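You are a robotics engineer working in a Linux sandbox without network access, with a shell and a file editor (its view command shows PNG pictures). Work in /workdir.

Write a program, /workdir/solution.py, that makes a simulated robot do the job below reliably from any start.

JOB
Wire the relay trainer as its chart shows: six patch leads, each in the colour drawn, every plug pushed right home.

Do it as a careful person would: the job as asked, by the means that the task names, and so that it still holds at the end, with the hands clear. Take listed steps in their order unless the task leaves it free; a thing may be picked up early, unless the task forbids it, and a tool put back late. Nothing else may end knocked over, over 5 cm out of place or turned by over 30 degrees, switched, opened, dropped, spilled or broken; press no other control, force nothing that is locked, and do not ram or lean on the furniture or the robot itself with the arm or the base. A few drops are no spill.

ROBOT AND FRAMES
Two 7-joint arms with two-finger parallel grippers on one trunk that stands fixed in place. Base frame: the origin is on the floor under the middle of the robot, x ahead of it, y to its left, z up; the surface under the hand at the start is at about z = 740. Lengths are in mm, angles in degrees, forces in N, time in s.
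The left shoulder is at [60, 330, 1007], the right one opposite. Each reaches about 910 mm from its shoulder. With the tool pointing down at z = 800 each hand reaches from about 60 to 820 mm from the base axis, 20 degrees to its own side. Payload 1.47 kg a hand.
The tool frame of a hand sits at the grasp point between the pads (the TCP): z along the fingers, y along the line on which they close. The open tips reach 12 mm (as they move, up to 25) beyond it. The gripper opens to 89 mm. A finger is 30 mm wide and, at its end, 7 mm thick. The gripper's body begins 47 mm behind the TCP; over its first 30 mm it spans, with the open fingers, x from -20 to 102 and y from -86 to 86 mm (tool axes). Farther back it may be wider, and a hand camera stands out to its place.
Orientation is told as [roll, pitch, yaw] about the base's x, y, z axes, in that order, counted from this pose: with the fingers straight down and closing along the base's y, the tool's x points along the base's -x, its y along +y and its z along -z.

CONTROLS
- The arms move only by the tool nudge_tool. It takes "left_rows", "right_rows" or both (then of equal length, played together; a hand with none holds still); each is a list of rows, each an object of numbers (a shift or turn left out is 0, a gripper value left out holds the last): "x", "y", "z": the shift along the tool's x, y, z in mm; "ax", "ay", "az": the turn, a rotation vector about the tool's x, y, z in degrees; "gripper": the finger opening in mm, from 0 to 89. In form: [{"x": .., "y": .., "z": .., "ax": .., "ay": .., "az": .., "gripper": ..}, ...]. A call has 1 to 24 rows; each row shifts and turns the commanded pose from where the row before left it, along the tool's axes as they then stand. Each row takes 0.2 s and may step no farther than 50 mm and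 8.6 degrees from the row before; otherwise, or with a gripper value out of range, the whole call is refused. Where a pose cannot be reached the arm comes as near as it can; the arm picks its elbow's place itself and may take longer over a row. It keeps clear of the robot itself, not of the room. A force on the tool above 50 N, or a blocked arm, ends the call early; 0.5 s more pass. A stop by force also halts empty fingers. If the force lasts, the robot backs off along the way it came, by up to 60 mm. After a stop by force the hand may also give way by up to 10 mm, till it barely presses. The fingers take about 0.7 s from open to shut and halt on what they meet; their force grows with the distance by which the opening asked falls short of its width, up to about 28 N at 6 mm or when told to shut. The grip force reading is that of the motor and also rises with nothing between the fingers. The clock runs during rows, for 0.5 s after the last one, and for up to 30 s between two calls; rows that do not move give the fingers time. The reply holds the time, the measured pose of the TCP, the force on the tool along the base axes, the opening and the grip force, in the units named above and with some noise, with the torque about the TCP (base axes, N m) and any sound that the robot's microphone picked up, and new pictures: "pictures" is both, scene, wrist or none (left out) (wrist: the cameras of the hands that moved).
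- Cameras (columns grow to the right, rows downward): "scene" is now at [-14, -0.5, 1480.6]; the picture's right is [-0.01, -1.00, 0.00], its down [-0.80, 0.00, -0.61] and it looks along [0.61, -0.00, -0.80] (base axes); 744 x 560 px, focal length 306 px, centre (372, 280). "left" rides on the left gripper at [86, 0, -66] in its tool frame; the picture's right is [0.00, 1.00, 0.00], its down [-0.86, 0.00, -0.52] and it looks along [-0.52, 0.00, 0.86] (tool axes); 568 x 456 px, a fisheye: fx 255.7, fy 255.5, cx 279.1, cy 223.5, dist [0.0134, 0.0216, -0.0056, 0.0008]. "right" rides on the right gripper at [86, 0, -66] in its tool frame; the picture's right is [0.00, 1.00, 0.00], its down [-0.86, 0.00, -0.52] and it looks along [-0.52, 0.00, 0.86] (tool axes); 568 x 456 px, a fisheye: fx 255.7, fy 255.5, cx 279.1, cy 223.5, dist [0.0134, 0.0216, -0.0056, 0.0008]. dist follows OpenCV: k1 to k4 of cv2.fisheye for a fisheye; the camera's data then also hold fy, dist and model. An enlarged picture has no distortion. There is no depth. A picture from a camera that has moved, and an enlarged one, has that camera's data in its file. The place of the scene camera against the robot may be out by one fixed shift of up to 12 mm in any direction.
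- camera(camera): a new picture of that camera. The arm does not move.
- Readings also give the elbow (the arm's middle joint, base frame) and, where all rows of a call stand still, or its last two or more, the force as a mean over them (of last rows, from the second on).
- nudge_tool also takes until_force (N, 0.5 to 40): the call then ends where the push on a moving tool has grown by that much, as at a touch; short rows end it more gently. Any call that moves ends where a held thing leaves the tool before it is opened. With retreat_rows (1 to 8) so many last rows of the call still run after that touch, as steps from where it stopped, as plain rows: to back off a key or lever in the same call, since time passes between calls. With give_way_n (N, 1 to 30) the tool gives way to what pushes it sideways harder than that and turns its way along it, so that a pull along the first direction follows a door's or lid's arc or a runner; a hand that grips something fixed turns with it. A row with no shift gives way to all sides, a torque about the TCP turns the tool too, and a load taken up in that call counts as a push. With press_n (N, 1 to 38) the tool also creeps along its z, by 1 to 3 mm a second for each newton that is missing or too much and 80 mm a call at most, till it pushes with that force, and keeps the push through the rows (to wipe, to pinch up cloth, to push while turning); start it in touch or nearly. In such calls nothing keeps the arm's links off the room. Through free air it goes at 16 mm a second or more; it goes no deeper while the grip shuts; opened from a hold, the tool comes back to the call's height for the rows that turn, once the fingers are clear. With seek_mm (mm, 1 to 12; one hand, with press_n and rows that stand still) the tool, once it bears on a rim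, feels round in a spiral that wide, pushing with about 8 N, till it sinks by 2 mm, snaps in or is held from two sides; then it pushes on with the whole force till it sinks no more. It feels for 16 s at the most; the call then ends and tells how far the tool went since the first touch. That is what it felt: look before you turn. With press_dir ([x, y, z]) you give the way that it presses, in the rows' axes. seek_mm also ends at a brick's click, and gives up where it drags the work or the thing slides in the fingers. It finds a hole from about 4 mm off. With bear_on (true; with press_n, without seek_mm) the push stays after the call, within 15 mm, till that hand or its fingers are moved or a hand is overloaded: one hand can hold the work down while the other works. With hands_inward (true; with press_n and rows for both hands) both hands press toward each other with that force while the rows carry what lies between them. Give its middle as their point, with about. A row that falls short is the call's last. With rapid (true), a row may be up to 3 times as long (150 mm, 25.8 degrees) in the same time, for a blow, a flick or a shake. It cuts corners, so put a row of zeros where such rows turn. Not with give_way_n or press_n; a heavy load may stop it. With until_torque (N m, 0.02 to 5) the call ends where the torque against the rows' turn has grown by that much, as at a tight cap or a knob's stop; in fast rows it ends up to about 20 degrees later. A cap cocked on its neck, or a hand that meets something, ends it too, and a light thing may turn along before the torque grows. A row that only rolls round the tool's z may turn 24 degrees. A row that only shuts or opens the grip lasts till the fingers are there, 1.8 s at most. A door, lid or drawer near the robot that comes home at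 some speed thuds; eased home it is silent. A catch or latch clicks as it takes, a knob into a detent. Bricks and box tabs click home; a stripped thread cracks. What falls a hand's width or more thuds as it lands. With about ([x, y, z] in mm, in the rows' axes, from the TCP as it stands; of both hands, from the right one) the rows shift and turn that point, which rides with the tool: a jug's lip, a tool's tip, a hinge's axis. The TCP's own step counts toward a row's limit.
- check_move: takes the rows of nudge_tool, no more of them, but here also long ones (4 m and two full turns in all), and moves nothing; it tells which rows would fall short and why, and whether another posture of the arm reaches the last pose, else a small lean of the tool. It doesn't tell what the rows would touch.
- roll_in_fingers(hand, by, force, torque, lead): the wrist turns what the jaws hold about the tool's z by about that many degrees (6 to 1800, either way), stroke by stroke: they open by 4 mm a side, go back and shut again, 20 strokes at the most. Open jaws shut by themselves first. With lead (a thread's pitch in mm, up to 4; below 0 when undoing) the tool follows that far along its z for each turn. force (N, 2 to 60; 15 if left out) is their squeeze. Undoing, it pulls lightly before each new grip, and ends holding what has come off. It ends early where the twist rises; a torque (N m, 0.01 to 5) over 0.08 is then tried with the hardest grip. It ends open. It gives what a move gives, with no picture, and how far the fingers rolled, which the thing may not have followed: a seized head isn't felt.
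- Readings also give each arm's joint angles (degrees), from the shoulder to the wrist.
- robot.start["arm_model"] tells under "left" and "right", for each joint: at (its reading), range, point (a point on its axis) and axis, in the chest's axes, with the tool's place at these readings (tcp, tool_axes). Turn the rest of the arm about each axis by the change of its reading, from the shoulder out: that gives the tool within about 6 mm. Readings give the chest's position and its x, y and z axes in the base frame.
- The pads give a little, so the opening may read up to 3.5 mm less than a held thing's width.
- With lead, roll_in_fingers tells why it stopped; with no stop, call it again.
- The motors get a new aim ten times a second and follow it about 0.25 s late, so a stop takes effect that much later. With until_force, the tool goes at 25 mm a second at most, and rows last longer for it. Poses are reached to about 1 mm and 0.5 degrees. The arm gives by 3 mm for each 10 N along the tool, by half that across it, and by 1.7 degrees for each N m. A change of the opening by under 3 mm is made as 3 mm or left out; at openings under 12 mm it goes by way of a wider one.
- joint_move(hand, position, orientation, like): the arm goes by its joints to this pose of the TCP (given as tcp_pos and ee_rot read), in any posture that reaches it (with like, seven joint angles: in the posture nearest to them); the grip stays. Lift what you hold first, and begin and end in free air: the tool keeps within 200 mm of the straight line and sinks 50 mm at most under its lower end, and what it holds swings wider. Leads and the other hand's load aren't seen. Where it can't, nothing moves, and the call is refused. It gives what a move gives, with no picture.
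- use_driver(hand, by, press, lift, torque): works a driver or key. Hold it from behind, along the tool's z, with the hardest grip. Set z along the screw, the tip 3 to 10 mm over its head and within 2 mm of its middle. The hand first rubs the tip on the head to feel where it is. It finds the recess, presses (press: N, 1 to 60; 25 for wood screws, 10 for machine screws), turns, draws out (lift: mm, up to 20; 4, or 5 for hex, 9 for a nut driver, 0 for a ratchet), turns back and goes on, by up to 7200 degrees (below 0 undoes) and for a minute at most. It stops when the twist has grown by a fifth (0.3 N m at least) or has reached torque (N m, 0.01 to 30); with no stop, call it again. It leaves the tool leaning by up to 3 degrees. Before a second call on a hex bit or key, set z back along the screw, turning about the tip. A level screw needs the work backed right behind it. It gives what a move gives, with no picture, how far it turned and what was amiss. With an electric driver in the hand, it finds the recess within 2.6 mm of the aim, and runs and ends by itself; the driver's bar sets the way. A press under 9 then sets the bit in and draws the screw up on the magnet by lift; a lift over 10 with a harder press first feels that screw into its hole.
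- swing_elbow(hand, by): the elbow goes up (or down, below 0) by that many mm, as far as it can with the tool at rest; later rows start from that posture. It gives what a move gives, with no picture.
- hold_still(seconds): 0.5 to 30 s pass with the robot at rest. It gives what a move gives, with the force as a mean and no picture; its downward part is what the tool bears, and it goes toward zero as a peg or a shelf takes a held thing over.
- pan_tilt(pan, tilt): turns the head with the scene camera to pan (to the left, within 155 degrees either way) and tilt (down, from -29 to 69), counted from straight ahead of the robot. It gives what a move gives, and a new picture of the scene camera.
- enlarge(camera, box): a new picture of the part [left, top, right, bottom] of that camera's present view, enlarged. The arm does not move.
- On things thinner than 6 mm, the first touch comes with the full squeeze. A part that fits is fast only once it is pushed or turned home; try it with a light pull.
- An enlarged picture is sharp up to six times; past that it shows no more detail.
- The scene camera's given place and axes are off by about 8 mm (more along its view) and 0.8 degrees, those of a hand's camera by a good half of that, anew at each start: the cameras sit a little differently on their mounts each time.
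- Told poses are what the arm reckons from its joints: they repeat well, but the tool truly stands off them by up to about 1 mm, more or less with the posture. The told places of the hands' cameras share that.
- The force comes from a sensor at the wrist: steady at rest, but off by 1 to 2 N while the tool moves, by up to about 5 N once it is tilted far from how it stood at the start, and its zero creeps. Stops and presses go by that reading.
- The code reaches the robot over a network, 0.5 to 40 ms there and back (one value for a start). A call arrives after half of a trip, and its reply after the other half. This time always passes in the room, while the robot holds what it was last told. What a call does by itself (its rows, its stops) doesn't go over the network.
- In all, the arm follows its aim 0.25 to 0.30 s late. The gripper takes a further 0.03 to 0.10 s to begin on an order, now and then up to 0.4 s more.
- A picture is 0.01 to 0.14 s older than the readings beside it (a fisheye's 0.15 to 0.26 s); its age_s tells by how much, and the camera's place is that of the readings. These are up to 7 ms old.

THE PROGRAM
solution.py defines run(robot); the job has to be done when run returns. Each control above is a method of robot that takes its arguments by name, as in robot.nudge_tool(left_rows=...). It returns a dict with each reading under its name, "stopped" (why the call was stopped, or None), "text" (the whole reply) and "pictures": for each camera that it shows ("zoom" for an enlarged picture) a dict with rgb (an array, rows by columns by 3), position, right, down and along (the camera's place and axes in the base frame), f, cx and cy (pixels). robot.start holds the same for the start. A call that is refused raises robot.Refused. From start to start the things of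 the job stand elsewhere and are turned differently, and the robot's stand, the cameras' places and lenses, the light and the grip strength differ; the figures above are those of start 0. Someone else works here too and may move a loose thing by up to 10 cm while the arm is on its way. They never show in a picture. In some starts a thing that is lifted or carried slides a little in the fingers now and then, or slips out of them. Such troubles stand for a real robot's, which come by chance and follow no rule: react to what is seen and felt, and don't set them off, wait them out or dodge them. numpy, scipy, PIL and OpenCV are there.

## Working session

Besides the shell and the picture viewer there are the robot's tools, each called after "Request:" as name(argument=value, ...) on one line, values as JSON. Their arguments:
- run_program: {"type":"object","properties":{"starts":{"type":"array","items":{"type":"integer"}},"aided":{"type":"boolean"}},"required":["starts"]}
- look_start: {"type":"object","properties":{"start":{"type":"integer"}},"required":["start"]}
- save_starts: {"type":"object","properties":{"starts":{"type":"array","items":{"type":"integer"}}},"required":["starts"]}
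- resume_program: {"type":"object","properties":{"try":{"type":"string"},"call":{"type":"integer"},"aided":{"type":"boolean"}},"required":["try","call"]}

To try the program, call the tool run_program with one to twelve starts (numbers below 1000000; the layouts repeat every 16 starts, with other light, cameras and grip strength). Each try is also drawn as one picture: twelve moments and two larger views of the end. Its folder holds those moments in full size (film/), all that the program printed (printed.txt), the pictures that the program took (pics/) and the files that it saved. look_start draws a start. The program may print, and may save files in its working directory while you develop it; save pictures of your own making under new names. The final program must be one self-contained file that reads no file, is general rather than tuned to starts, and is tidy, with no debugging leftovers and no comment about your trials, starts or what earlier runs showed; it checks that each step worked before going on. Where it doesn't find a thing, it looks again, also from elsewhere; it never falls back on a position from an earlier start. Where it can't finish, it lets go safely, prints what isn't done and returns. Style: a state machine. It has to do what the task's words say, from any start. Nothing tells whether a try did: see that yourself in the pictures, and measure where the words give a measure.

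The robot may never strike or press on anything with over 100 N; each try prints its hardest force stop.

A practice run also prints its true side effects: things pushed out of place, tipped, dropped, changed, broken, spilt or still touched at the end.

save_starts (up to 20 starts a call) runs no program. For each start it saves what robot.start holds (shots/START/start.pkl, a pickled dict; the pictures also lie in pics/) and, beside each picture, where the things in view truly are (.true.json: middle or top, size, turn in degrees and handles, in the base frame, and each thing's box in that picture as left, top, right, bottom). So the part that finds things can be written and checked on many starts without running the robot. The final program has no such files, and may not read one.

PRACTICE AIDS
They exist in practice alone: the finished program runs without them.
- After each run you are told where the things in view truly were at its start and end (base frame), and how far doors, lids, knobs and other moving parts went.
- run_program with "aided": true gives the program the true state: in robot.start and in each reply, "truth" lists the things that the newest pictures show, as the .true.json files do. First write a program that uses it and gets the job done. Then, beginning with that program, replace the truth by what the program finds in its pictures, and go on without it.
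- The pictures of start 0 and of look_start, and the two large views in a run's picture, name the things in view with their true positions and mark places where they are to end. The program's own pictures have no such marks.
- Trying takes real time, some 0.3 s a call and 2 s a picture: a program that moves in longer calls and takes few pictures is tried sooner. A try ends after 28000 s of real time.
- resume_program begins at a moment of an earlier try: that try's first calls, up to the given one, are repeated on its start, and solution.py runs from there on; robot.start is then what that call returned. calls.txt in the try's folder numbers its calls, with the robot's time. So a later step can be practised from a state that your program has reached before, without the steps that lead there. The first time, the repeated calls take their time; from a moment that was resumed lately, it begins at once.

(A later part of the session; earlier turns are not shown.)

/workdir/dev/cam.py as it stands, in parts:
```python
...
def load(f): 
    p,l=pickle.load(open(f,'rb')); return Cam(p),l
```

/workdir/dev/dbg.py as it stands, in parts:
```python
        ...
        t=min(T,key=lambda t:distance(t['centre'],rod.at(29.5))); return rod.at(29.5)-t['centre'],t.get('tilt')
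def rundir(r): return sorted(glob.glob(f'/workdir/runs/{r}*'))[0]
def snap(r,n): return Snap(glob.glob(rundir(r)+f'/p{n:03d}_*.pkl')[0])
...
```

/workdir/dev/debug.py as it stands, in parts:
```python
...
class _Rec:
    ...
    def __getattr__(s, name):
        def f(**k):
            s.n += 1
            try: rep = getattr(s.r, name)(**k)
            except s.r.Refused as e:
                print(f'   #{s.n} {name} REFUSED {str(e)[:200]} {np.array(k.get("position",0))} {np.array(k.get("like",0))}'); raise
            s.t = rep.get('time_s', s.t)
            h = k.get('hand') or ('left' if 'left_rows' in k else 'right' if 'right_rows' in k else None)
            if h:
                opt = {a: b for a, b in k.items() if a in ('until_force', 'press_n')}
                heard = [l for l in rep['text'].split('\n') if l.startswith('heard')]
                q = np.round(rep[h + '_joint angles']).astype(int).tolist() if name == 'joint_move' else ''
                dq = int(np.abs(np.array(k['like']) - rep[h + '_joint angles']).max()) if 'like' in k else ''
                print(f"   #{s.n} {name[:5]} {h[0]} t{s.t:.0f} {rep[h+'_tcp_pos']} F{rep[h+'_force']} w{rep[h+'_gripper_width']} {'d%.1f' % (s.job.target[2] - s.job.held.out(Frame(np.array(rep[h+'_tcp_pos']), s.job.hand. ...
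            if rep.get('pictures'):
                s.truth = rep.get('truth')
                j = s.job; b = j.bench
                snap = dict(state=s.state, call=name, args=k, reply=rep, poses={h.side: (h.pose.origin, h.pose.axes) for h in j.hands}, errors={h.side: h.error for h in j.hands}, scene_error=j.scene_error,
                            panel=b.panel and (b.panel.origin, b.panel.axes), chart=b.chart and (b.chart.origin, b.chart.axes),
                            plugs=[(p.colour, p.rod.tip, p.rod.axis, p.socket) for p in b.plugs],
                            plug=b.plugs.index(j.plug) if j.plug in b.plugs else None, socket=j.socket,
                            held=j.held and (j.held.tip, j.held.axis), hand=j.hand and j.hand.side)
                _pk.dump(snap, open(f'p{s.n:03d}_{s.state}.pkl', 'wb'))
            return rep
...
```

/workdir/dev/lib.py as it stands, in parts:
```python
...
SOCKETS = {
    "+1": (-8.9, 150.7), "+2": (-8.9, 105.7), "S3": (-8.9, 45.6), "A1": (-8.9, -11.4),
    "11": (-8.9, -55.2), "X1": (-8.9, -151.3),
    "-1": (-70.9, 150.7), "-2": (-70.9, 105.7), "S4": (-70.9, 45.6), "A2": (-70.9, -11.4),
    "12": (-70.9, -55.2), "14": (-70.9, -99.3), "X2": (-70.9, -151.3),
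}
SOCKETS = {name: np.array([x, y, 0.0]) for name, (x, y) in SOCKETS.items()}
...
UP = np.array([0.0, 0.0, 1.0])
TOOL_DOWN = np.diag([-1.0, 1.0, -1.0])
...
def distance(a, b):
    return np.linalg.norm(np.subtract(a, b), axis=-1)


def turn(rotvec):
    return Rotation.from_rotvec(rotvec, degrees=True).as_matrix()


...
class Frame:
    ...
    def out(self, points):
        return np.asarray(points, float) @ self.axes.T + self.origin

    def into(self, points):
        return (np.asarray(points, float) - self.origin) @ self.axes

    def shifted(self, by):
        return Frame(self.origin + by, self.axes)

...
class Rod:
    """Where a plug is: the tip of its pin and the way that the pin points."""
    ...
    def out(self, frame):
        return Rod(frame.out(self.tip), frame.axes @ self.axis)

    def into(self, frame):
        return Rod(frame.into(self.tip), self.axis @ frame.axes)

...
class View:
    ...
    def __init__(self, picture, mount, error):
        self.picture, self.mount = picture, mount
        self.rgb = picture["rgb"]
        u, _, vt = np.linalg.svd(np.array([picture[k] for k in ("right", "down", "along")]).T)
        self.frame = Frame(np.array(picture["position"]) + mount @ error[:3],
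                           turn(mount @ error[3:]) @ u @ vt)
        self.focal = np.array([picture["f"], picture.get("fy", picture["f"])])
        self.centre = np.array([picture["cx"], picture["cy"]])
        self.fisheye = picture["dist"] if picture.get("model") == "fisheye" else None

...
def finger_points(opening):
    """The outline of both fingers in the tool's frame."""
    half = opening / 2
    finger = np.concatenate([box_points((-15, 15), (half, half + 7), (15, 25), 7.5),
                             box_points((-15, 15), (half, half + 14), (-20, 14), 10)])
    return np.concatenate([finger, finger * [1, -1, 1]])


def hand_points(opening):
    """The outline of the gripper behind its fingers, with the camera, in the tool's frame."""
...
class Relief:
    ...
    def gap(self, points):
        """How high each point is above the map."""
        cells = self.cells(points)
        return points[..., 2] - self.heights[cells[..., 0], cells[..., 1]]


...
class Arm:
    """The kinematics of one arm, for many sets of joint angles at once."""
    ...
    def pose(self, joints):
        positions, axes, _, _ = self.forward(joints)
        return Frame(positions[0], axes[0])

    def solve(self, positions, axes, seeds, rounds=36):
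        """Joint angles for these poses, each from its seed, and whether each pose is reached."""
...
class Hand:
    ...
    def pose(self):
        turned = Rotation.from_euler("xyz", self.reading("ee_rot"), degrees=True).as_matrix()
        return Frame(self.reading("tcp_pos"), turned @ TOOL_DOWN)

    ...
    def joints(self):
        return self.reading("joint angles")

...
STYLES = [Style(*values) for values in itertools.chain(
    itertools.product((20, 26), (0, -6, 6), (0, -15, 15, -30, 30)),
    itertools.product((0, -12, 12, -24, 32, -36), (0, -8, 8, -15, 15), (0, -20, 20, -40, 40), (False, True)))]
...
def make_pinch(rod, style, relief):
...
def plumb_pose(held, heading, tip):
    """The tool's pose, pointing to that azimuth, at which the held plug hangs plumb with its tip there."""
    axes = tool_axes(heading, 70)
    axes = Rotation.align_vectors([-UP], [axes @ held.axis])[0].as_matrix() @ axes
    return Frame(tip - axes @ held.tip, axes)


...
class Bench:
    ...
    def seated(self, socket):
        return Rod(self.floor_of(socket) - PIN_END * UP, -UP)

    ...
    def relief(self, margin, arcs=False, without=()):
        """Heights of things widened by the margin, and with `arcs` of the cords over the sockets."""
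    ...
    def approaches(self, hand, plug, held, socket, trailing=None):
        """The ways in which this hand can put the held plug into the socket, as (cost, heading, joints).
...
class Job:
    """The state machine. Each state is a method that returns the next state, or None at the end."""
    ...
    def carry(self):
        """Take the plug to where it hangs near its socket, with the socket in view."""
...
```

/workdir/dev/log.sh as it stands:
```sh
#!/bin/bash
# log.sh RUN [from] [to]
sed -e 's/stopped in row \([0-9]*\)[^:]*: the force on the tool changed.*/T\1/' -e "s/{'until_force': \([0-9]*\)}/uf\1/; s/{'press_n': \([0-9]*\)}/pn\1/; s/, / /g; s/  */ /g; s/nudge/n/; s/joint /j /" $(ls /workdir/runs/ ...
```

```bash
cd /workdir/dev; for k in 0 1 2 3 4 5 6 7 8 9 10 11; do echo -n "$k: "; grep -B1 -A0 measure_held ../runs/018_start$k/log.txt | grep measure_held | sed -e 's/.*mid\[ *//; s/\] az[-0-9]* el/ e/; s/ share /:/' | awk '{printf "%s,%s,%s %s | ",$1,$2,$3,$4}'; echo; done; ls ../runs/018_start11/*aim.pkl | xargs -n1 basename | tr '\n' ' '
```

```text
0: -6.4,1.4,25.8 e20:0.81 | -4.8,0.3,22.5 e19:0.85 | -4.1,0.9,25.3 e20:0.86 | -5.,0.3,21.5 e18:0.96 | -2.,0.3,23.8 e20:0.91 | -7.7,1.6,22.5 e19:0.87 | -0.8,0.6,23.7 e21:0.90 | -3.6,0.7,21.9 e20:0.85 | -6.8,1.9,25.9 e18:0.76 | -6.3,1.5,26.3 e19:0.86 | -4.1,0.2,24.3 e19:0.88 | -4.8,-0.3,20.7 e13:0.81 | -3.5,0.3,21.4 e19:0.91 | -4.1,0.3,21.6 e19:0.95 | 
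1: -1.6,1.3,25.1 e19:0.81 | -3.7,1.6,25.8 e19:0.84 | -6.,1.2,25.3 e19:0.87 | -5.1,0.9,25.1 e19:0.87 | -5.1,0.9,25.5 e19:0.91 | -5.4,0.7,25.8 e19:0.81 | -2.2,1.5,25.4 e19:0.86 | -5.8,0.6,25.5 e19:0.83 | -3.9,1.5,25.8 e19:0.79 | -3.8,1.9,21.7 e20:0.66 | -1.3,1.2,25.1 e20:0.90 | -2.9,1.4,25.3 e20:0.90 | 
2: -4.8,0.3,26.2 e19:0.83 | -3.6,-1.7,22.4 e20:0.75 | -2.8,0.6,25.3 e20:0.84 | -6.7,0.5,23.6 e18:0.87 | -4.4,0.4,26. e19:0.84 | -5.2,0.4,22.3 e19:0.86 | -3.6,-1.8,26.4 e20:0.85 | -5.8,0.5,26.7 e19:0.83 | -3.4,0.2,25.5 e19:0.77 | -3.4,-1.8,22.4 e19:0.85 | -2.3,-1.7,25.1 e20:0.96 | -5.3,0.1,22.4 e20:0.84 | 
3: -3.3,0.7,26.2 e19:0.83 | -2.5,0.4,21.8 e20:0.81 | -8.1,1.,24.8 e13:0.85 | -10.7,0.9,25. e13:0.68 | -6.6,0.8,22. e20:0.81 | -7.6,0.5,26.4 e16:0.85 | -3.2,0.6,21.7 e20:0.84 | 1.4,-0.4,23.9 e21:0.86 | -6.2,0.8,21.7 e19:0.79 | -3.8,0.5,26.1 e20:0.88 | -3.2,0.6,25.7 e19:0.88 | 2.9,0.4,23.6 e21:0.91 | -3.5,0.4,25. e18:0.82 | 
4: -2.1,0.9,25.3 e18:0.88 | -4.,0.6,25.6 e20:0.85 | -3.3,0.4,25.5 e20:0.89 | -7.3,0.2,26.8 e21:0.83 | -2.3,1.,25.5 e20:0.89 | -8.2,0.9,23.2 e18:0.82 | 0.9,0.8,24.4 e21:0.72 | -3.8,1.2,25.6 e20:0.86 | -4.2,0.8,25.9 e19:0.84 | -5.4,0.6,26.2 e19:0.87 | -1.9,-0.4,25.2 e20:0.77 | -6.7,0.8,21.7 e18:0.73 | 
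5: -3.5,1.2,26.2 e20:0.87 | -3.,1.5,26.2 e20:0.74 | -6.7,0.1,26.7 e18:0.92 | -5.4,-0.1,26.4 e19:0.82 | -2.1,0.2,25. e19:0.91 | -5.8,0.4,22.6 e17:0.88 | -6.9,-0.,23.4 e16:0.81 | -2.1,1.6,25.7 e20:0.86 | -4.1,-0.1,25.5 e17:0.79 | -14.4,0.4,26.6 e12:0.74 | -14.,0.6,26. e12:0.75 | -13.7,0.3,25.2 e11:0.82 | -6.3,0.2,21.8 e18:0.74 | 0.6,1.6,26.2 e18:0.87 | -4.1,0.,21.4 e19:0.91 | 
6: -1.8,0.7,24.8 e19:0.81 | -1.6,-0.1,21.6 e19:0.82 | -6.4,1.,26.8 e20:0.85 | -6.7,0.7,22.1 e19:0.91 | -4.9,0.7,26. e19:0.84 | -6.6,1.2,22.1 e18:0.82 | -3.,0.4,25. e19:0.82 | -4.2,1.2,25.5 e19:0.83 | -5.9,1.,27.3 e18:0.82 | -5.4,1.3,22. e19:0.80 | -2.4,0.3,24.5 e19:0.85 | -4.8,1.,21.9 e19:0.88 | 
7: 0.3,-0.1,24.4 e19:0.75 | -1.4,-0.4,25.6 e20:0.85 | -4.6,1.3,26.4 e20:0.87 | -6.3,1.3,22. e19:0.86 | -6.7,1.8,27. e18:0.89 | -5.7,1.3,22.7 e19:0.85 | 5.6,-0.4,23. e19:0.71 | -5.5,1.3,22.6 e20:0.82 | -6.6,0.7,22.2 e20:0.79 | -4.4,1.4,26.1 e19:0.88 | -5.9,1.4,26.6 e19:0.84 | -2.1,0.1,25.6 e19:0.90 | -3.3,1.4,23.5 e21:0.88 | 
8: -0.8,0.8,25.3 e20:0.91 | -1.8,0.7,25.4 e20:0.87 | -5.6,1.1,26.8 e20:0.86 | -2.9,0.6,21.7 e19:0.89 | -2.8,0.8,25.8 e20:0.92 | -5.4,1.,27.2 e19:0.89 | 0.5,0.2,24.5 e20:0.88 | -2.6,0.6,21.1 e21:0.82 | 1.2,1.1,24.8 e20:0.79 | -0.5,1.3,25.1 e20:0.87 | -3.7,1.2,26.1 e19:0.89 | -5.1,1.4,28. e18:0.87 | 
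9: -4.6,-0.3,25.8 e20:0.79 | -2.3,-0.6,24.3 e19:0.90 | -5.4,-0.2,26.4 e19:0.85 | -6.8,-0.3,22.1 e19:0.84 | -5.9,-0.4,24.7 e19:0.83 | -2.3,-0.4,23.8 e20:0.92 | -4.3,-0.1,23.3 e20:0.76 | -4.2,0.,27.5 e17:0.94 | -2.9,-0.3,25.4 e19:0.75 | -1.7,0.2,24.1 e20:0.89 | -3.9,-0.5,25. e19:0.87 | 
10: -5.2,-0.2,25.2 e19:0.86 | -2.3,0.8,21.7 e20:0.84 | -5.7,0.3,25.5 e19:0.91 | -5.2,1.1,22.2 e17:0.97 | -1.2,1.6,24.2 e19:0.85 | -2.5,0.8,20.6 e18:0.76 | -5.7,0.2,25.5 e19:0.85 | -5.4,0.4,22.4 e17:0.84 | -3.6,0.3,24.7 e19:0.89 | -5.5,-0.1,25.8 e19:0.90 | -2.8,0.5,24.6 e20:0.82 | -4.3,0.9,21.7 e19:0.86 | 
11: -4.3,-3.1,24.9 e19:0.92 | -2.7,-3.3,24.8 e18:0.80 | -3.4,-3.3,25. e18:0.85 | -5.5,-0.5,25.6 e19:0.88 | -5.3,-0.4,25.1 e19:0.84 | -4.3,-0.8,25.1 e19:0.86 | -4.6,-0.2,22.5 e19:0.87 | -5.4,-3.2,25.5 e19:0.94 | -4.2,-3.8,25.3 e20:0.88 | -4.,-0.3,23.8 e19:0.88 | -4.3,-0.4,24.3 e19:0.88 | -6.2,-0.5,25.7 e19:0.86 | -5.5,-0.3,25.8 e19:0.84 | 11.9,1.9,19.9 e16:0.56 | 15.6,1.4,19.5 e14:0.48 | 3.5,1.2,19.9 e20:0.51 | -6.5,-3.4,21.9 e19:0.94 | -3.8,-0.4,23.6 e19:0.89 | -3.1,-0.1,23.2 e19:0.90 | 
p046_aim.pkl p047_aim.pkl p088_aim.pkl p089_aim.pkl p091_aim.pkl p092_aim.pkl p128_aim.pkl p129_aim.pkl p162_aim.pkl p163_aim.pkl p216_aim.pkl p217_aim.pkl p246_aim.pkl p247_aim.pkl p280_aim.pkl p281_aim.pkl p283_aim.pkl p284_aim.pkl p337_aim.pkl p338_aim.pkl p342_aim.pkl p343_aim.pkl p376_aim.pkl p377_aim.pkl p459_aim.pkl p460_aim.pkl p517_aim.pkl p518_aim.pkl p547_aim.pkl p548_aim.pkl p571_aim.pkl p572_aim.pkl p600_aim.pkl p601_aim.pkl p646_aim.pkl p647_aim.pkl p651_aim.pkl p652_aim.pkl 
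```

```bash
cd /workdir/dev; for k in 1 2 6; do echo == $k; ./log.sh 018_start$k | grep -vE '^ #' | grep -B12 -A3 -E '^> lay_aside' | grep -E '^>|!!|Style|measure|landing|held' | cut -c1-140; done
```

```text
== 1
> seat_plug 
> choose 
> find_plug ('yellow' 'A1' 'mid[366.9 144.8 747. ] az131 el0')
> reach_plug ('yellow' 'A1' 'mid[395.8 162.9 747. ] az124 el-0')
 Style(lean=20 roll=0 skew=0 flip=False) depth 6.5 over 0
> pinch_plug ('yellow' 'A1' 'mid[391.3 167.2 747. ] az119 el-0')
 measure_lying_plug mid[394.4 161.6 751. ] az122 el-18 share 0.85
> carry 
> lay_aside ('yellow' 'A1' 'mid[394.4 161.6 751. ] az122 el-18')
 !! setback 0 a yellow plug cannot be taken well
> find_plug ('yellow' 'A1' 'mid[396.5 190.7 747. ] az120 el0')
> reach_plug ('yellow' 'A1' 'mid[393.5 191.4 747. ] az118 el-0')
 Style(lean=20 roll=0 skew=0 flip=False) depth 6.5 over 0
> pinch_plug ('yellow' 'A1' 'mid[391.9 194.6 747. ] az115 el-0')
 measure_lying_plug mid[393.3 191.7 749.8] az117 el-14 share 0.88
> carry 
> lay_aside ('yellow' 'A1' 'mid[393.3 191.7 749.8] az117 el-14')
 !! setback 1 a yellow plug cannot be taken well
> find_plug ('yellow' 'A1' 'mid[396.5 190.7 747. ] az120 el0')
> reach_plug ('yellow' 'A1' 'mid[395.9 189.6 747. ] az113 el-0')
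 Style(lean=20 roll=0 skew=0 flip=False) depth 6.5 over 0
> pinch_plug ('yellow' 'A1' 'mid[394.9 190.9 747. ] az116 el-0')
 measure_lying_plug mid[396.8 186.7 751.3] az115 el-15 share 0.84
> carry 
> lay_aside ('yellow' 'A1' 'mid[396.8 186.7 751.3] az115 el-15')
 !! setback 2 a yellow plug cannot be taken well
> find_plug ('yellow' 'A1' 'mid[393.6 191. 747. ] az120 el0')
> reach_plug ('yellow' 'A1' 'mid[389.9 187.9 747. ] az113 el0')
 Style(lean=20 roll=0 skew=0 flip=False) depth 6.5 over 0
> pinch_plug ('yellow' 'A1' 'mid[388.3 190.9 747. ] az116 el-0')
 measure_lying_plug mid[388.7 189.5 749.2] az116 el-12 share 0.91
> carry 
> lay_aside ('yellow' 'A1' 'mid[388.7 189.5 749.2] az116 el-12')
 !! setback 3 a yellow plug cannot be taken well
> find_plug ('yellow' 'A1' 'mid[394.4 189.2 747. ] az120 el0')
 Style(lean=20 roll=0 skew=0 flip=False) depth 6.5 over 0
> pinch_plug ('blue' '-2' 'mid[ 512.2 -335.2 747. ] az58 el-0')
 measure_lying_plug mid[ 513.9 -333.2 744.5] az58 el0 share 0.91
 !! setback 0 a blue plug cannot be picked up
> reach_plug ('blue' '-2' 'mid[ 513.9 -333.2 744.5] az58 el0')
 Style(lean=0 roll=0 skew=0 flip=False) depth 3.9 over 0
> pinch_plug ('blue' '-2' 'mid[ 512.1 -335.4 747. ] az58 el-0')
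 measure_lying_plug mid[ 514. -333.2 743.8] az58 el0 share 0.91
> lay_aside ('blue' '-2' 'mid[ 514. -333.2 743.8] az58 el0')
 !! setback 1 a blue plug cannot be taken well
> find_plug ('blue' '-2' 'mid[451.8 255.5 747. ] az90 el0')
== 2
> seat_plug 
> choose 
> find_plug ('yellow' 'A1' 'mid[434.7 164.8 746.4] az126 el0')
> reach_plug ('yellow' 'A1' 'mid[464.8 177.1 746.4] az125 el-0')
 Style(lean=20 roll=0 skew=0 flip=False) depth 6.5 over 0
> pinch_plug ('yellow' 'A1' 'mid[461.1 177.4 746.4] az123 el-0')
 measure_lying_plug mid[463.4 176.6 749.3] az125 el-10 share 0.89
> carry 
> lay_aside ('yellow' 'A1' 'mid[463.4 176.6 749.3] az125 el-10')
 !! setback 0 a yellow plug cannot be taken well
> find_plug ('yellow' 'A1' 'mid[419.6 168.6 746.4] az120 el0')
== 6
> seat_plug 
> choose 
> find_plug ('yellow' 'A1' 'mid[446. 105.5 746.4] az128 el0')
> reach_plug ('yellow' 'A1' 'mid[477.2 117. 746.4] az123 el0')
 Style(lean=20 roll=0 skew=0 flip=False) depth 6.5 over 0
> pinch_plug ('yellow' 'A1' 'mid[476.6 120.9 746.3] az120 el-0')
 measure_lying_plug mid[477.9 117.8 748.4] az121 el-12 share 0.98
> carry 
> lay_aside ('yellow' 'A1' 'mid[477.9 117.8 748.4] az121 el-12')
 !! setback 0 a yellow plug cannot be taken well
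> find_plug ('yellow' 'A1' 'mid[424.2 105.5 746.4] az120 el0')
 Style(lean=20 roll=0 skew=0 flip=False) depth 6.5 over 0
> pinch_plug ('blue' '-2' 'mid[ 436.1 -397.5 746.3] az120 el-0')
 measure_lying_plug mid[ 436.3 -397. 743.9] az119 el-0 share 0.92
 !! setback 0 a blue plug cannot be picked up
> reach_plug ('blue' '-2' 'mid[ 436.3 -397. 743.9] az119 el-0')
 Style(lean=0 roll=0 skew=0 flip=False) depth 4.0 over 0
> pinch_plug ('blue' '-2' 'mid[ 436.9 -398.5 746.3] az119 el-0')
 measure_lying_plug mid[ 435.6 -396.9 743.1] az119 el-0 share 0.86
> lay_aside ('blue' '-2' 'mid[ 435.6 -396.9 743.1] az119 el-0')
 !! setback 1 a blue plug cannot be taken well
> find_plug ('blue' '-2' 'mid[ 383.5 -197.4 746.4] az-150 el0')
 Style(lean=20 roll=0 skew=0 flip=False) depth 6.5 over 0
> pinch_plug ('blue' '-2' 'mid[ 386. -198.7 746.3] az158 el-0')
 measure_lying_plug mid[ 384.5 -199.4 743.9] az158 el-0 share 0.89
 !! setback 2 a blue plug cannot be picked up
> reach_plug ('blue' '-2' 'mid[ 384.5 -199.4 743.9] az158 el-0')
 Style(lean=0 roll=0 skew=0 flip=False) depth 4.0 over 0
> pinch_plug ('blue' '-2' 'mid[ 386.4 -198.3 746.3] az158 el-0')
 measure_lying_plug mid[ 385.3 -199.1 743.3] az158 el-1 share 0.83
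> lay_aside ('blue' '-2' 'mid[ 385.3 -199.1 743.3] az158 el-1')
 !! setback 3 a blue plug cannot be taken well
> find_plug ('blue' '-2' 'mid[ 383.1 -192.8 746.4] az-150 el0')
```

```bash
cd /workdir/dev; ls /workdir/shots | head -20; ./log.sh 018_start1 | grep -n -B22 -A8 -m1 '^> lay_aside' | cut -c1-130; ./log.sh 018_start2 | grep -n -B12 -A3 -m1 '^> lay_aside' | cut -c1-130;  ./log.sh 018_start6 | grep -n -B12 -A3 -m1 '^> lay_aside' | cut -c1-130
```

```text
0
1
10
11
12
13
14
15
2
3
4
5
6
7
8
9
349- #258 n l t465 [423.1 -31.7 923.0] F[-0.5 0.4 0.2] w24.1 
350- home S4 True bias [-1. 0.5 0. ]
351-> choose 
352-> find_plug ('yellow' 'A1' 'mid[366.9 144.8 747. ] az131 el0')
353- #259 j l t468 [362.4 44.9 912.3] F[-0.7 0.7 -0.3] w24.1 [83 -25 -46 169 0 -13 42] 11 
354- #260 j l t470 [302.6 119.7 902.3] F[-0.2 -0.2 -0.3] w24.1 [51 -23 0 152 -21 55 109] 1 
355- truth [394.0 164.0 749.0] 75 est-truth [ 1.8 -1.1 -2. ]
356-> reach_plug ('yellow' 'A1' 'mid[395.8 162.9 747. ] az124 el-0')
357- #262 j l t475 [380.3 600.4 1000.8] F[0.1 0.2 -0.5] w24.1 [-38 -11 -2 123 0 68 -40] 3 
358- #263 j r t477 [390.7 -223.0 927.4] F[0.3 -0.6 -0.5] w24.1 [8 -24 4 148 15 53 30] 0 
359- #264 j r t479 [402.7 153.0 853.6] F[0.3 0.2 -0.7] w24.1 [45 27 4 102 24 48 90] 0 
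360- Style(lean=20 roll=0 skew=0 flip=False) depth 6.5 over 0
361- truth [394.0 164.0 749.0] 75 est-truth [-2.7 3.2 -2. ]
362-> pinch_plug ('yellow' 'A1' 'mid[391.3 167.2 747. ] az119 el-0')
363- #266 n r t482 [395.8 158.8 788.1] F[0.2 -0.1 -0.6] w20.8 
364- measure_lying_plug mid[394.4 161.6 751. ] az122 el-18 share 0.85
365- #268 n r t486 [393.8 163.0 791.2] F[0.1 -0.8 -0.2] w20.8 
366- #269 n r t488 [397.3 157.6 772.3] F[0.2 -0.7 -0.3] w20.8 uf3 
367- #270 n r t489 [397.3 157.9 772.3] F[0.2 -0.7 -0.3] w12.7 
368- #271 n r t491 [397.1 156.3 842.9] F[0.3 -0.5 -0.7] w12.7 
369- truth [394.0 164.0 749.0] 75 est-truth [ 0.4 -2.4 2. ]
370-> carry 
371:> lay_aside ('yellow' 'A1' 'mid[394.4 161.6 751. ] az122 el-18')
372- #272 j r t492 [401.7 181.6 843.4] F[0.2 -0.2 -1.2] w12.7 [49 31 2 98 25 46 94] 1 
373- #273 n r t493 [402.4 180.8 784.3] F[0.0 0.0 -0.7] w12.7 
374- #274 n r t495 [402.2 180.7 768.8] F[0.3 0.2 -0.4] w12.7 uf3 T8
375- #275 n r t496 [402.2 180.6 768.7] F[0.0 0.2 -0.8] w26.0 
376- #276 n r t498 [401.8 181.8 837.7] F[-0.1 0.1 -0.8] w26.0 
377- !! setback 0 a yellow plug cannot be taken well
378-> find_plug ('yellow' 'A1' 'mid[396.5 190.7 747. ] az120 el0')
379- #277 j r t501 [391.8 -209.3 919.1] F[0.1 -0.4 -0.7] w26.0 [11 -23 4 149 15 50 34] 0 
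355- #261 j r t471 [471.7 168.3 851.9] F[-0.1 -0.2 -0.3] w24.1 [41 39 4 83 20 57 88] 0 
356- Style(lean=20 roll=0 skew=0 flip=False) depth 6.5 over 0
357- truth [463.0 175.0 748.0] 79 est-truth [-1.9 2.4 -1.6]
358-> pinch_plug ('yellow' 'A1' 'mid[461.1 177.4 746.4] az123 el-0')
359- #263 n r t472 [466.7 168.2 788.0] F[0.6 -0.2 0.3] w20.7 
360- measure_lying_plug mid[463.4 176.6 749.3] az125 el-10 share 0.89
361- #265 n r t476 [465.2 173.9 789.5] F[0.0 -0.1 0.1] w20.7 
362- #266 n r t478 [467.8 170.4 770.8] F[0.2 -0.6 -0.3] w20.7 uf3 
363- #267 n r t480 [467.6 170.4 770.6] F[-0.1 -0.4 -0.3] w12.9 
364- #268 n r t482 [467.6 171.4 841.6] F[-0.3 0.0 -0.2] w12.9 
365- truth [463.0 175.0 748.0] 79 est-truth [0.4 1.6 1.3]
366-> carry 
367:> lay_aside ('yellow' 'A1' 'mid[463.4 176.6 749.3] az125 el-10')
368- #269 j r t483 [424.9 159.1 843.3] F[-0.3 -0.4 -0.1] w12.9 [46 31 2 99 25 47 91] 0 
369- #270 n r t484 [424.5 158.5 782.1] F[0.2 -0.3 -0.1] w12.9 
370- #271 n r t486 [425.1 159.4 769.0] F[0.3 0.0 0.4] w12.9 uf3 T7
354- #258 j r t459 [482.6 109.1 851.7] F[1.4 0.2 0.4] w23.9 [44 32 -4 94 28 55 80] 0 
355- Style(lean=20 roll=0 skew=0 flip=False) depth 6.5 over 0
356- truth [477.0 119.0 749.0] 77 est-truth [-0.4 1.9 -2.7]
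357-> pinch_plug ('yellow' 'A1' 'mid[476.6 120.9 746.3] az120 el-0')
358- #260 n r t461 [483.1 110.2 788.3] F[1.8 0.1 0.9] w20.7 
359- measure_lying_plug mid[477.9 117.8 748.4] az121 el-12 share 0.98
360- #262 n r t464 [478.9 115.3 788.9] F[0.3 0.4 0.7] w20.7 
361- #263 n r t466 [481.4 113.0 768.8] F[0.8 0.3 1.0] w20.7 uf3 
362- #264 n r t467 [481.4 113.1 768.9] F[0.5 0.4 1.1] w12.7 
363- #265 n r t469 [481.5 112.3 839.7] F[0.4 0.0 0.3] w12.7 
364- truth [477.0 119.0 749.0] 77 est-truth [ 0.9 -1.2 -0.6]
365-> carry 
366:> lay_aside ('yellow' 'A1' 'mid[477.9 117.8 748.4] az121 el-12')
367- #266 j r t470 [429.5 96.0 843.7] F[1.5 -0.1 -0.3] w12.7 [45 24 -2 109 28 46 84] 0 
368- #267 n r t471 [430.0 96.4 782.0] F[1.2 0.0 0.6] w12.7 
369- #268 n r t473 [430.4 95.5 768.9] F[1.6 0.3 0.9] w12.7 uf3 T7
```

```bash
cd /workdir/dev; cat > fake.py <<'EOF'
from dbg import *
import dbg
dbg.rundir=lambda r:f'/workdir/runs/{r}'
class Fake:
    class Refused(Exception): pass
    def __init__(s,k):
        s.start=pickle.load(open(f'/workdir/shots/{k%16}/start.pkl','rb')); s.arms={d:Arm(s.start,d) for d in('left','right')}
        s.q={d:np.array(s.start[d+'_joint angles'],float) for d in s.arms}; s.w=12.7; s.verbose=True
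    def reply(s):
        r={'stopped':None,'text':''}
        for d,a in s.arms.items():
            p=a.pose(s.q[d]); r[d+'_tcp_pos']=p.origin; r[d+'_ee_rot']=Rotation.from_matrix(p.axes@TOOL_DOWN).as_euler('xyz',degrees=True); r[d+'_joint angles']=s.q[d].copy(); r[d+'_gripper_width']=s.w
        return r
    def joint_move(s,hand,like,**k):
        s.q[hand]=np.array(like); 
        if s.verbose: print('  jm',hand,np.round(k['position']),s.q[hand].round())
        return s.reply()
    def place(s,hand,pose,seed):
        q,ok=s.arms[hand].solve(pose.origin[None],pose.axes[None],[seed]); s.q[hand]=q[0]; return ok[0]
    def nudge_tool(s,**k):
        d='left' if 'left_rows' in k else 'right'; p=s.arms[d].pose(s.q[d])
        for r in k[d+'_rows']:
            p=Frame(p.out([r.get(a,0) for a in 'xyz']),p.axes@turn([r.get(a,0) for a in('ax','ay','az')])); s.place(d,p,s.q[d])
        if s.verbose: print('  nudge',d,p.origin.round())
        return s.reply()
def job_at(run,n,joints,held=True,lift=70):
    s=snap(run,n); k=int(run.split('start')[1]); F=Fake(k); j=Job(F); j.bench=s.bench; j.plug=s.P; j.socket=s.socket; j.sockets=[s.socket]
    j.hand=j.hands[s.hand=='right']; F.q[s.hand]=np.array(joints,float)
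    if held:
        j.pinch=make_pinch(s.P.rod,STYLES[0],s.bench.relief(1.5,without=[s.P])); j.held=j.pinch.held
        F.place(s.hand,j.pinch.pose.shifted(lift*UP),joints)
    for h in j.hands: h.reply=F.reply()
    return j,F,s
EOF
cat > e22.py <<'EOF'
from fake import *
for run,n,q in ('018_start1',267,[45,27,4,102,24,48,90]),('018_start2',264,[41,39,4,83,20,57,88]),('018_start6',261,[44,32,-4,94,28,55,80]):
    j,F,s=job_at(run,n,q); b=j.bench
    print(run,[p.socket for p in b.plugs],b.panel.origin,b.panel.yaw)
    A=b.approaches(j.hand,j.plug,j.held,j.socket,trailing=j.plug.mate.rod.middle); print([(round(c,1),round(h),q.round()) for c,h,q in A[:8]])
    go=j.go
    def g(hand,joints,**k):
        r=go(hand,joints,**k); print('  go',r,hand.arm.pose(joints).origin,joints.round()); return r
    j.go=g
    print(j.carry())
EOF
python3 e22.py
```

```text
018_start1 ['S3', '+1', '+2', '11', None, 'S4', 'X1', '14', None, None, None, None] [590.72 -78.72 786.77] 0.6886186800571465
[(np.float64(4.6), 11, array([ 36.,  46.,   1., 136.,  26., -73.,   1.])), (np.float64(4.9), 11, array([ 52.,  48., -16., 138.,  26., -68.,  13.])), (np.float64(9.3), 11, array([  22.,   22.,   10.,  138., -154.,   52.,  167.])), (np.float64(9.5), 11, array([  25.,   22.,    6.,  137., -154.,   52.,  168.]))]
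  jm right [460.  49. 868.] [ 55.  12.  -4. 137.  37.  -8.  41.]
  jm right [491.  -5. 983.] [ 58.   4.  -2. 132.  83. -27. -28.]
  jm right [523. -59. 897.] [ 43.  29.   5. 143.  40. -65.  -8.]
  go True [522.94 -58.62 897.42] [ 43.  29.   5. 143.  40. -65.  -8.]
<bound method Job.aim of <lib.Job object at 0x7efbf6e6fb60>>
018_start2 ['S3', '+1', '11', '+2', 'S4', None, 'X1', '14', None, None, None, None] [655.1  -88.24 786.21] -3.5783487257440356
[(np.float64(4.7), 6, array([ 33.,  49.,   0., 125.,  28., -65.,  -3.])), (np.float64(4.9), 6, array([ 50.,  51., -18., 127.,  27., -60.,  12.])), (np.float64(5.7), 6, array([ 85.,  78., -62., 131.,   8., -48.,  69.])), (np.float64(8.7), 6, array([  20.,   29.,    8.,  126., -152.,   48.,  164.]))]
  jm right [528.  53. 868.] [ 37.  20.   7. 126.  36.  -4.  34.]
  jm right [559.  -5. 982.] [ 57.  12.  -8. 119.  92. -20. -40.]
  jm right [589. -63. 897.] [ 40.  34.   3. 131.  41. -59. -12.]
  go True [589.01 -63.16 896.87] [ 40.  34.   3. 131.  41. -59. -12.]
<bound method Job.aim of <lib.Job object at 0x7efbf65c02d0>>
018_start6 ['+1', 'S3', '+2', '11', 'S4', None, 'X1', '14', None, None, None, None] [ 667.11 -144.41  786.15] -1.894368047316334
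[(np.float64(4.5), 8, array([ 23.,  48.,   0., 129.,  15., -67.,  -1.])), (np.float64(4.7), 8, array([ 32.,  49., -10., 129.,  15., -66.,   7.])), (np.float64(5.4), 8, array([ 66.,  65., -50., 131.,   8., -60.,  48.])), (np.float64(10.7), 8, array([   4.,   28.,   15.,  128., -165.,   47.,  166.]))]
  jm right [541.  -5. 868.] [ 45.  16.  -7. 132.  27.  -4.  42.]
  jm right [571. -63. 982.] [ 52.   7.  -9. 128.  76. -20. -29.]
  jm right [ 600. -121.  897.] [ 29.  31.   3. 138.  27. -61.  -7.]
  go True [ 600.32 -121.28  896.81] [ 29.  31.   3. 138.  27. -61.  -7.]
<bound method Job.aim of <lib.Job object at 0x7efc10ca1950>>
```

```bash
cd /workdir/dev; cat > e23.py <<'EOF'
from fake import *
j,F,s=job_at('018_start1',267,[45,27,4,102,24,48,90]); b=j.bench
print(j.held.tip,j.held.axis)
tight=b.relief(2,without=[j.plug])
hp,fp=hand_points(24),finger_points(24)+[3,0,0]
for dz in 0,-3.5:
  held=Rod(j.held.tip+[-1.2*dz/-3.5,0,dz],j.held.axis)
  for h in range(-60,61,10):
    pose=plumb_pose(held,b.panel.yaw+h,b.seated('A1').tip+2*UP); P=np.concatenate([hp,fp]); g=tight.gap(pose.out(P)); i=g.argmin()
    w=b.panel.into(pose.out(P[i])); n=min(SOCKETS,key=lambda n:distance(SOCKETS[n][:2],w[:2]))
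    print(dz,h,round(g[i],1),P[i],w.round(),n,(g<0).sum())
EOF
python3 e23.py
```

```text
[-30.45  -0.    34.62] [-0.94 -0.    0.34]
0 -60 -33.1 [-22.  26. -47.] [-68.  40.  21.] S4 20
0 -50 -33.1 [-22.  13. -47.] [-66.  37.  21.] S4 10
0 -40 -29.7 [-22. -13. -57.] [-64.  52.  24.] S4 3
0 -30 -33.1 [-22. -13. -47.] [-66.  37.  21.] S4 3
0 -20 -33.1 [-22. -39. -47.] [-65.  50.  21.] S4 6
0 -10 -33.1 [-22. -52. -47.] [-73.  53.  21.] S4 7
0 0 -23.2 [ -7.  -48.8 -35. ] [-66.  37.  31.] S4 7
0 10 7.1 [-12.  12.  25.] [-10. -24.   6.] A1 0
0 20 -6.4 [ -0.8  52.  -67. ] [-71. -89.  48.] 14 1
0 30 -26.3 [-22.  39. -67.] [-70. -91.  28.] 14 9
0 40 -38.8 [-12.  26.  -3.] [-14. -50.  15.] 11 9
0 50 -38.8 [-12.  26.  -3.] [ -8. -50.  15.] 11 15
0 60 -35.9 [-12.   19.  -11.5] [-11. -53.  18.] 11 21
-3.5 -60 -33.1 [-12. -26. -20.] [-7. 37. 21.] S3 15
-3.5 -50 -32.3 [-13. -30. -25.] [-16.  43.  22.] S3 13
-3.5 -40 -29.8 [-22.   0. -57.] [-70.  40.  24.] S4 4
-3.5 -30 -29.8 [-22. -26. -57.] [-65.  51.  24.] S4 2
-3.5 -20 -33.2 [-22. -26. -47.] [-66.  37.  21.] S4 3
-3.5 -10 -33.2 [-22. -52. -47.] [-69.  52.  21.] S4 6
-3.5 0 -23.3 [-11.4 -52.  -47. ] [-75.  41.  31.] S4 7
-3.5 10 -6.6 [  7. -64. -45.] [-77.  42.  48.] S4 1
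-3.5 20 -16.4 [-11.4  52.  -67. ] [-71. -89.  38.] 14 2
-3.5 30 -37.0 [-37.  50. -77.] [ -73. -106.   17.] 14 7
-3.5 40 -38.9 [-12.  26.  -3.] [-12. -48.  15.] 11 8
-3.5 50 -42.5 [-45.   0. -83.] [-81. -97.  12.] 14 20
-3.5 60 -42.5 [-45. -17. -83.] [ -80. -100.   12.] 14 23
```

```bash
cd /workdir/dev; ./log.sh 018_start3 | grep -n -B16 'home A1' | cut -c1-130; for k in 0 1 2 3 4 5 6 7 8 9 10 11; do ./log.sh 018_start$k | grep -B1 -A1 'pn2 ' | grep -v '^--' | awk '{z=$7; gsub(/\]/,"",z); a[NR%3]=z; if (NR%3==0) printf "%.1f/%.1f ", a[2]-a[1], a[0]-a[2]}'; echo; done
```

```text
353- #260 n l t467 [566.2 12.9 824.2] F[-0.7 1.1 1.4] w12.7 d-2.5 uf3 T6
354- #261 n l t469 [579.2 6.2 827.7] F[-0.7 1.1 0.8] w12.7 d-3.0 
355- #262 n l t471 [579.2 5.5 819.3] F[-0.2 0.7 1.3] w12.7 d5.4 uf3 T6
356- #263 n l t473 [578.9 5.7 816.0] F[-0.2 0.1 5.9] w12.7 d8.7 pn9 
357- #264 n l t475 [578.6 5.8 811.5] F[-2.1 2.0 14.8] w12.7 d12.9 pn15 
358-> seat_plug 
359- #265 n l t476 [578.7 5.9 811.5] F[-0.2 1.1 1.0] w23.6 
360- #266 n l t478 [591.0 -1.0 836.9] F[-0.5 1.0 0.8] w23.6 
361- #267 n l t478 [593.2 -0.1 846.0] F[-0.6 0.9 0.5] w23.6 
362- #268 n l t480 [593.5 -0.0 846.2] F[-0.6 0.9 0.8] w5.5 
363- #269 n l t481 [594.1 -1.0 846.0] F[-0.2 1.6 11.7] w5.5 pn12 
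364- #270 n l t483 [595.0 -1.2 844.3] F[-1.1 1.8 20.8] w5.5 pn22 
365- #271 n l t485 [594.3 -2.5 836.6] F[-2.5 1.3 28.4] w6.1 pn30 ['heard: snap'] 
366- #272 n l t487 [592.2 -1.8 838.5] F[0.4 0.3 4.5] w6.1 pn2 
367- #273 n l t488 [592.0 -0.6 836.3] F[-0.5 1.2 1.0] w23.9 
368- #274 n l t490 [514.8 37.3 914.5] F[-0.3 1.1 1.0] w23.9 
369: home A1 True bias [0.5 0. 0. ]
0.1/-2.9 -0.1/-1.1 -0.3/-2.0 0.0/-1.7 0.3/-2.3 -0.1/-1.0 0.2/-2.3 -0.1/-1.5 0.2/-1.3 0.1/-2.0 0.2/-1.0 -0.1/-0.9 
0.1/-1.3 -0.1/-1.6 0.1/-2.0 0.1/0.0 0.1/-1.4 -0.3/0.0 0.0/-2.0 -0.1/0.0 -0.2/-1.8 -0.2/-2.7 0.0/-0.8 -0.3/-1.6 
0.2/0.0 0.1/-2.0 0.1/-1.9 -0.1/-2.2 0.1/-1.5 0.0/-2.1 0.1/-0.9 -0.4/-2.6 0.2/-0.4 0.2/-0.6 0.2/-1.5 0.0/-1.4 
0.2/-3.3 -0.2/-0.9 0.1/-1.8 0.1/-3.1 0.2/-3.0 0.1/-1.5 1.9/-2.2 0.1/-1.7 -0.2/-0.1 0.1/-2.0 0.4/-0.3 0.4/-1.0 
-0.1/-0.2 0.2/-0.7 0.3/-0.6 0.1/-2.2 0.3/-0.9 0.0/0.0 0.0/-1.4 0.2/-1.0 0.1/-1.0 0.2/-0.6 -0.2/0.0 0.2/-0.4 
0.0/-2.0 0.0/-2.0 0.0/-2.0 -0.1/-0.8 -0.1/-2.6 0.1/0.0 0.0/-0.4 0.1/-1.1 0.1/-1.1 0.1/-1.3 0.0/-2.8 0.2/-2.0 
0.4/-2.7 0.1/-2.3 0.2/-3.2 0.0/-0.4 -0.4/-0.1 0.1/-0.1 0.0/-2.5 0.0/-2.9 0.1/-2.5 0.0/0.0 0.1/-0.9 0.2/0.0 
0.1/-1.1 -0.5/-0.1 0.2/-1.0 -0.1/-0.8 0.0/-2.1 0.1/-1.8 0.2/0.0 0.0/-2.3 -0.1/-1.0 0.1/-1.9 -0.1/-0.7 0.1/-1.3 
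0.0/-0.3 -0.1/-0.9 0.1/-1.9 0.0/-1.0 0.1/-1.2 0.0/-0.5 0.1/-1.0 -0.1/-0.4 0.0/0.0 0.1/-0.1 0.0/-0.3 0.1/-1.1 
0.0/-2.1 0.1/-1.8 0.1/0.0 0.0/-3.4 0.1/0.0 -0.1/-0.9 -0.2/-2.4 -0.1/-2.3 0.1/0.0 0.1/-0.9 0.0/-1.7 
-0.3/0.0 -0.5/-0.8 0.2/-0.1 0.1/-2.0 0.1/-2.1 0.0/-1.6 -0.1/-2.0 0.0/-1.5 0.0/-1.0 0.0/-2.0 -0.1/-2.0 0.0/-1.0 
0.0/-1.3 0.3/-1.9 0.1/-2.2 0.1/-0.7 0.0/-0.8 0.0/-2.0 -0.1/-2.5 0.3/-1.0 -0.3/-0.6 0.4/-1.2 0.2/-0.4 
```

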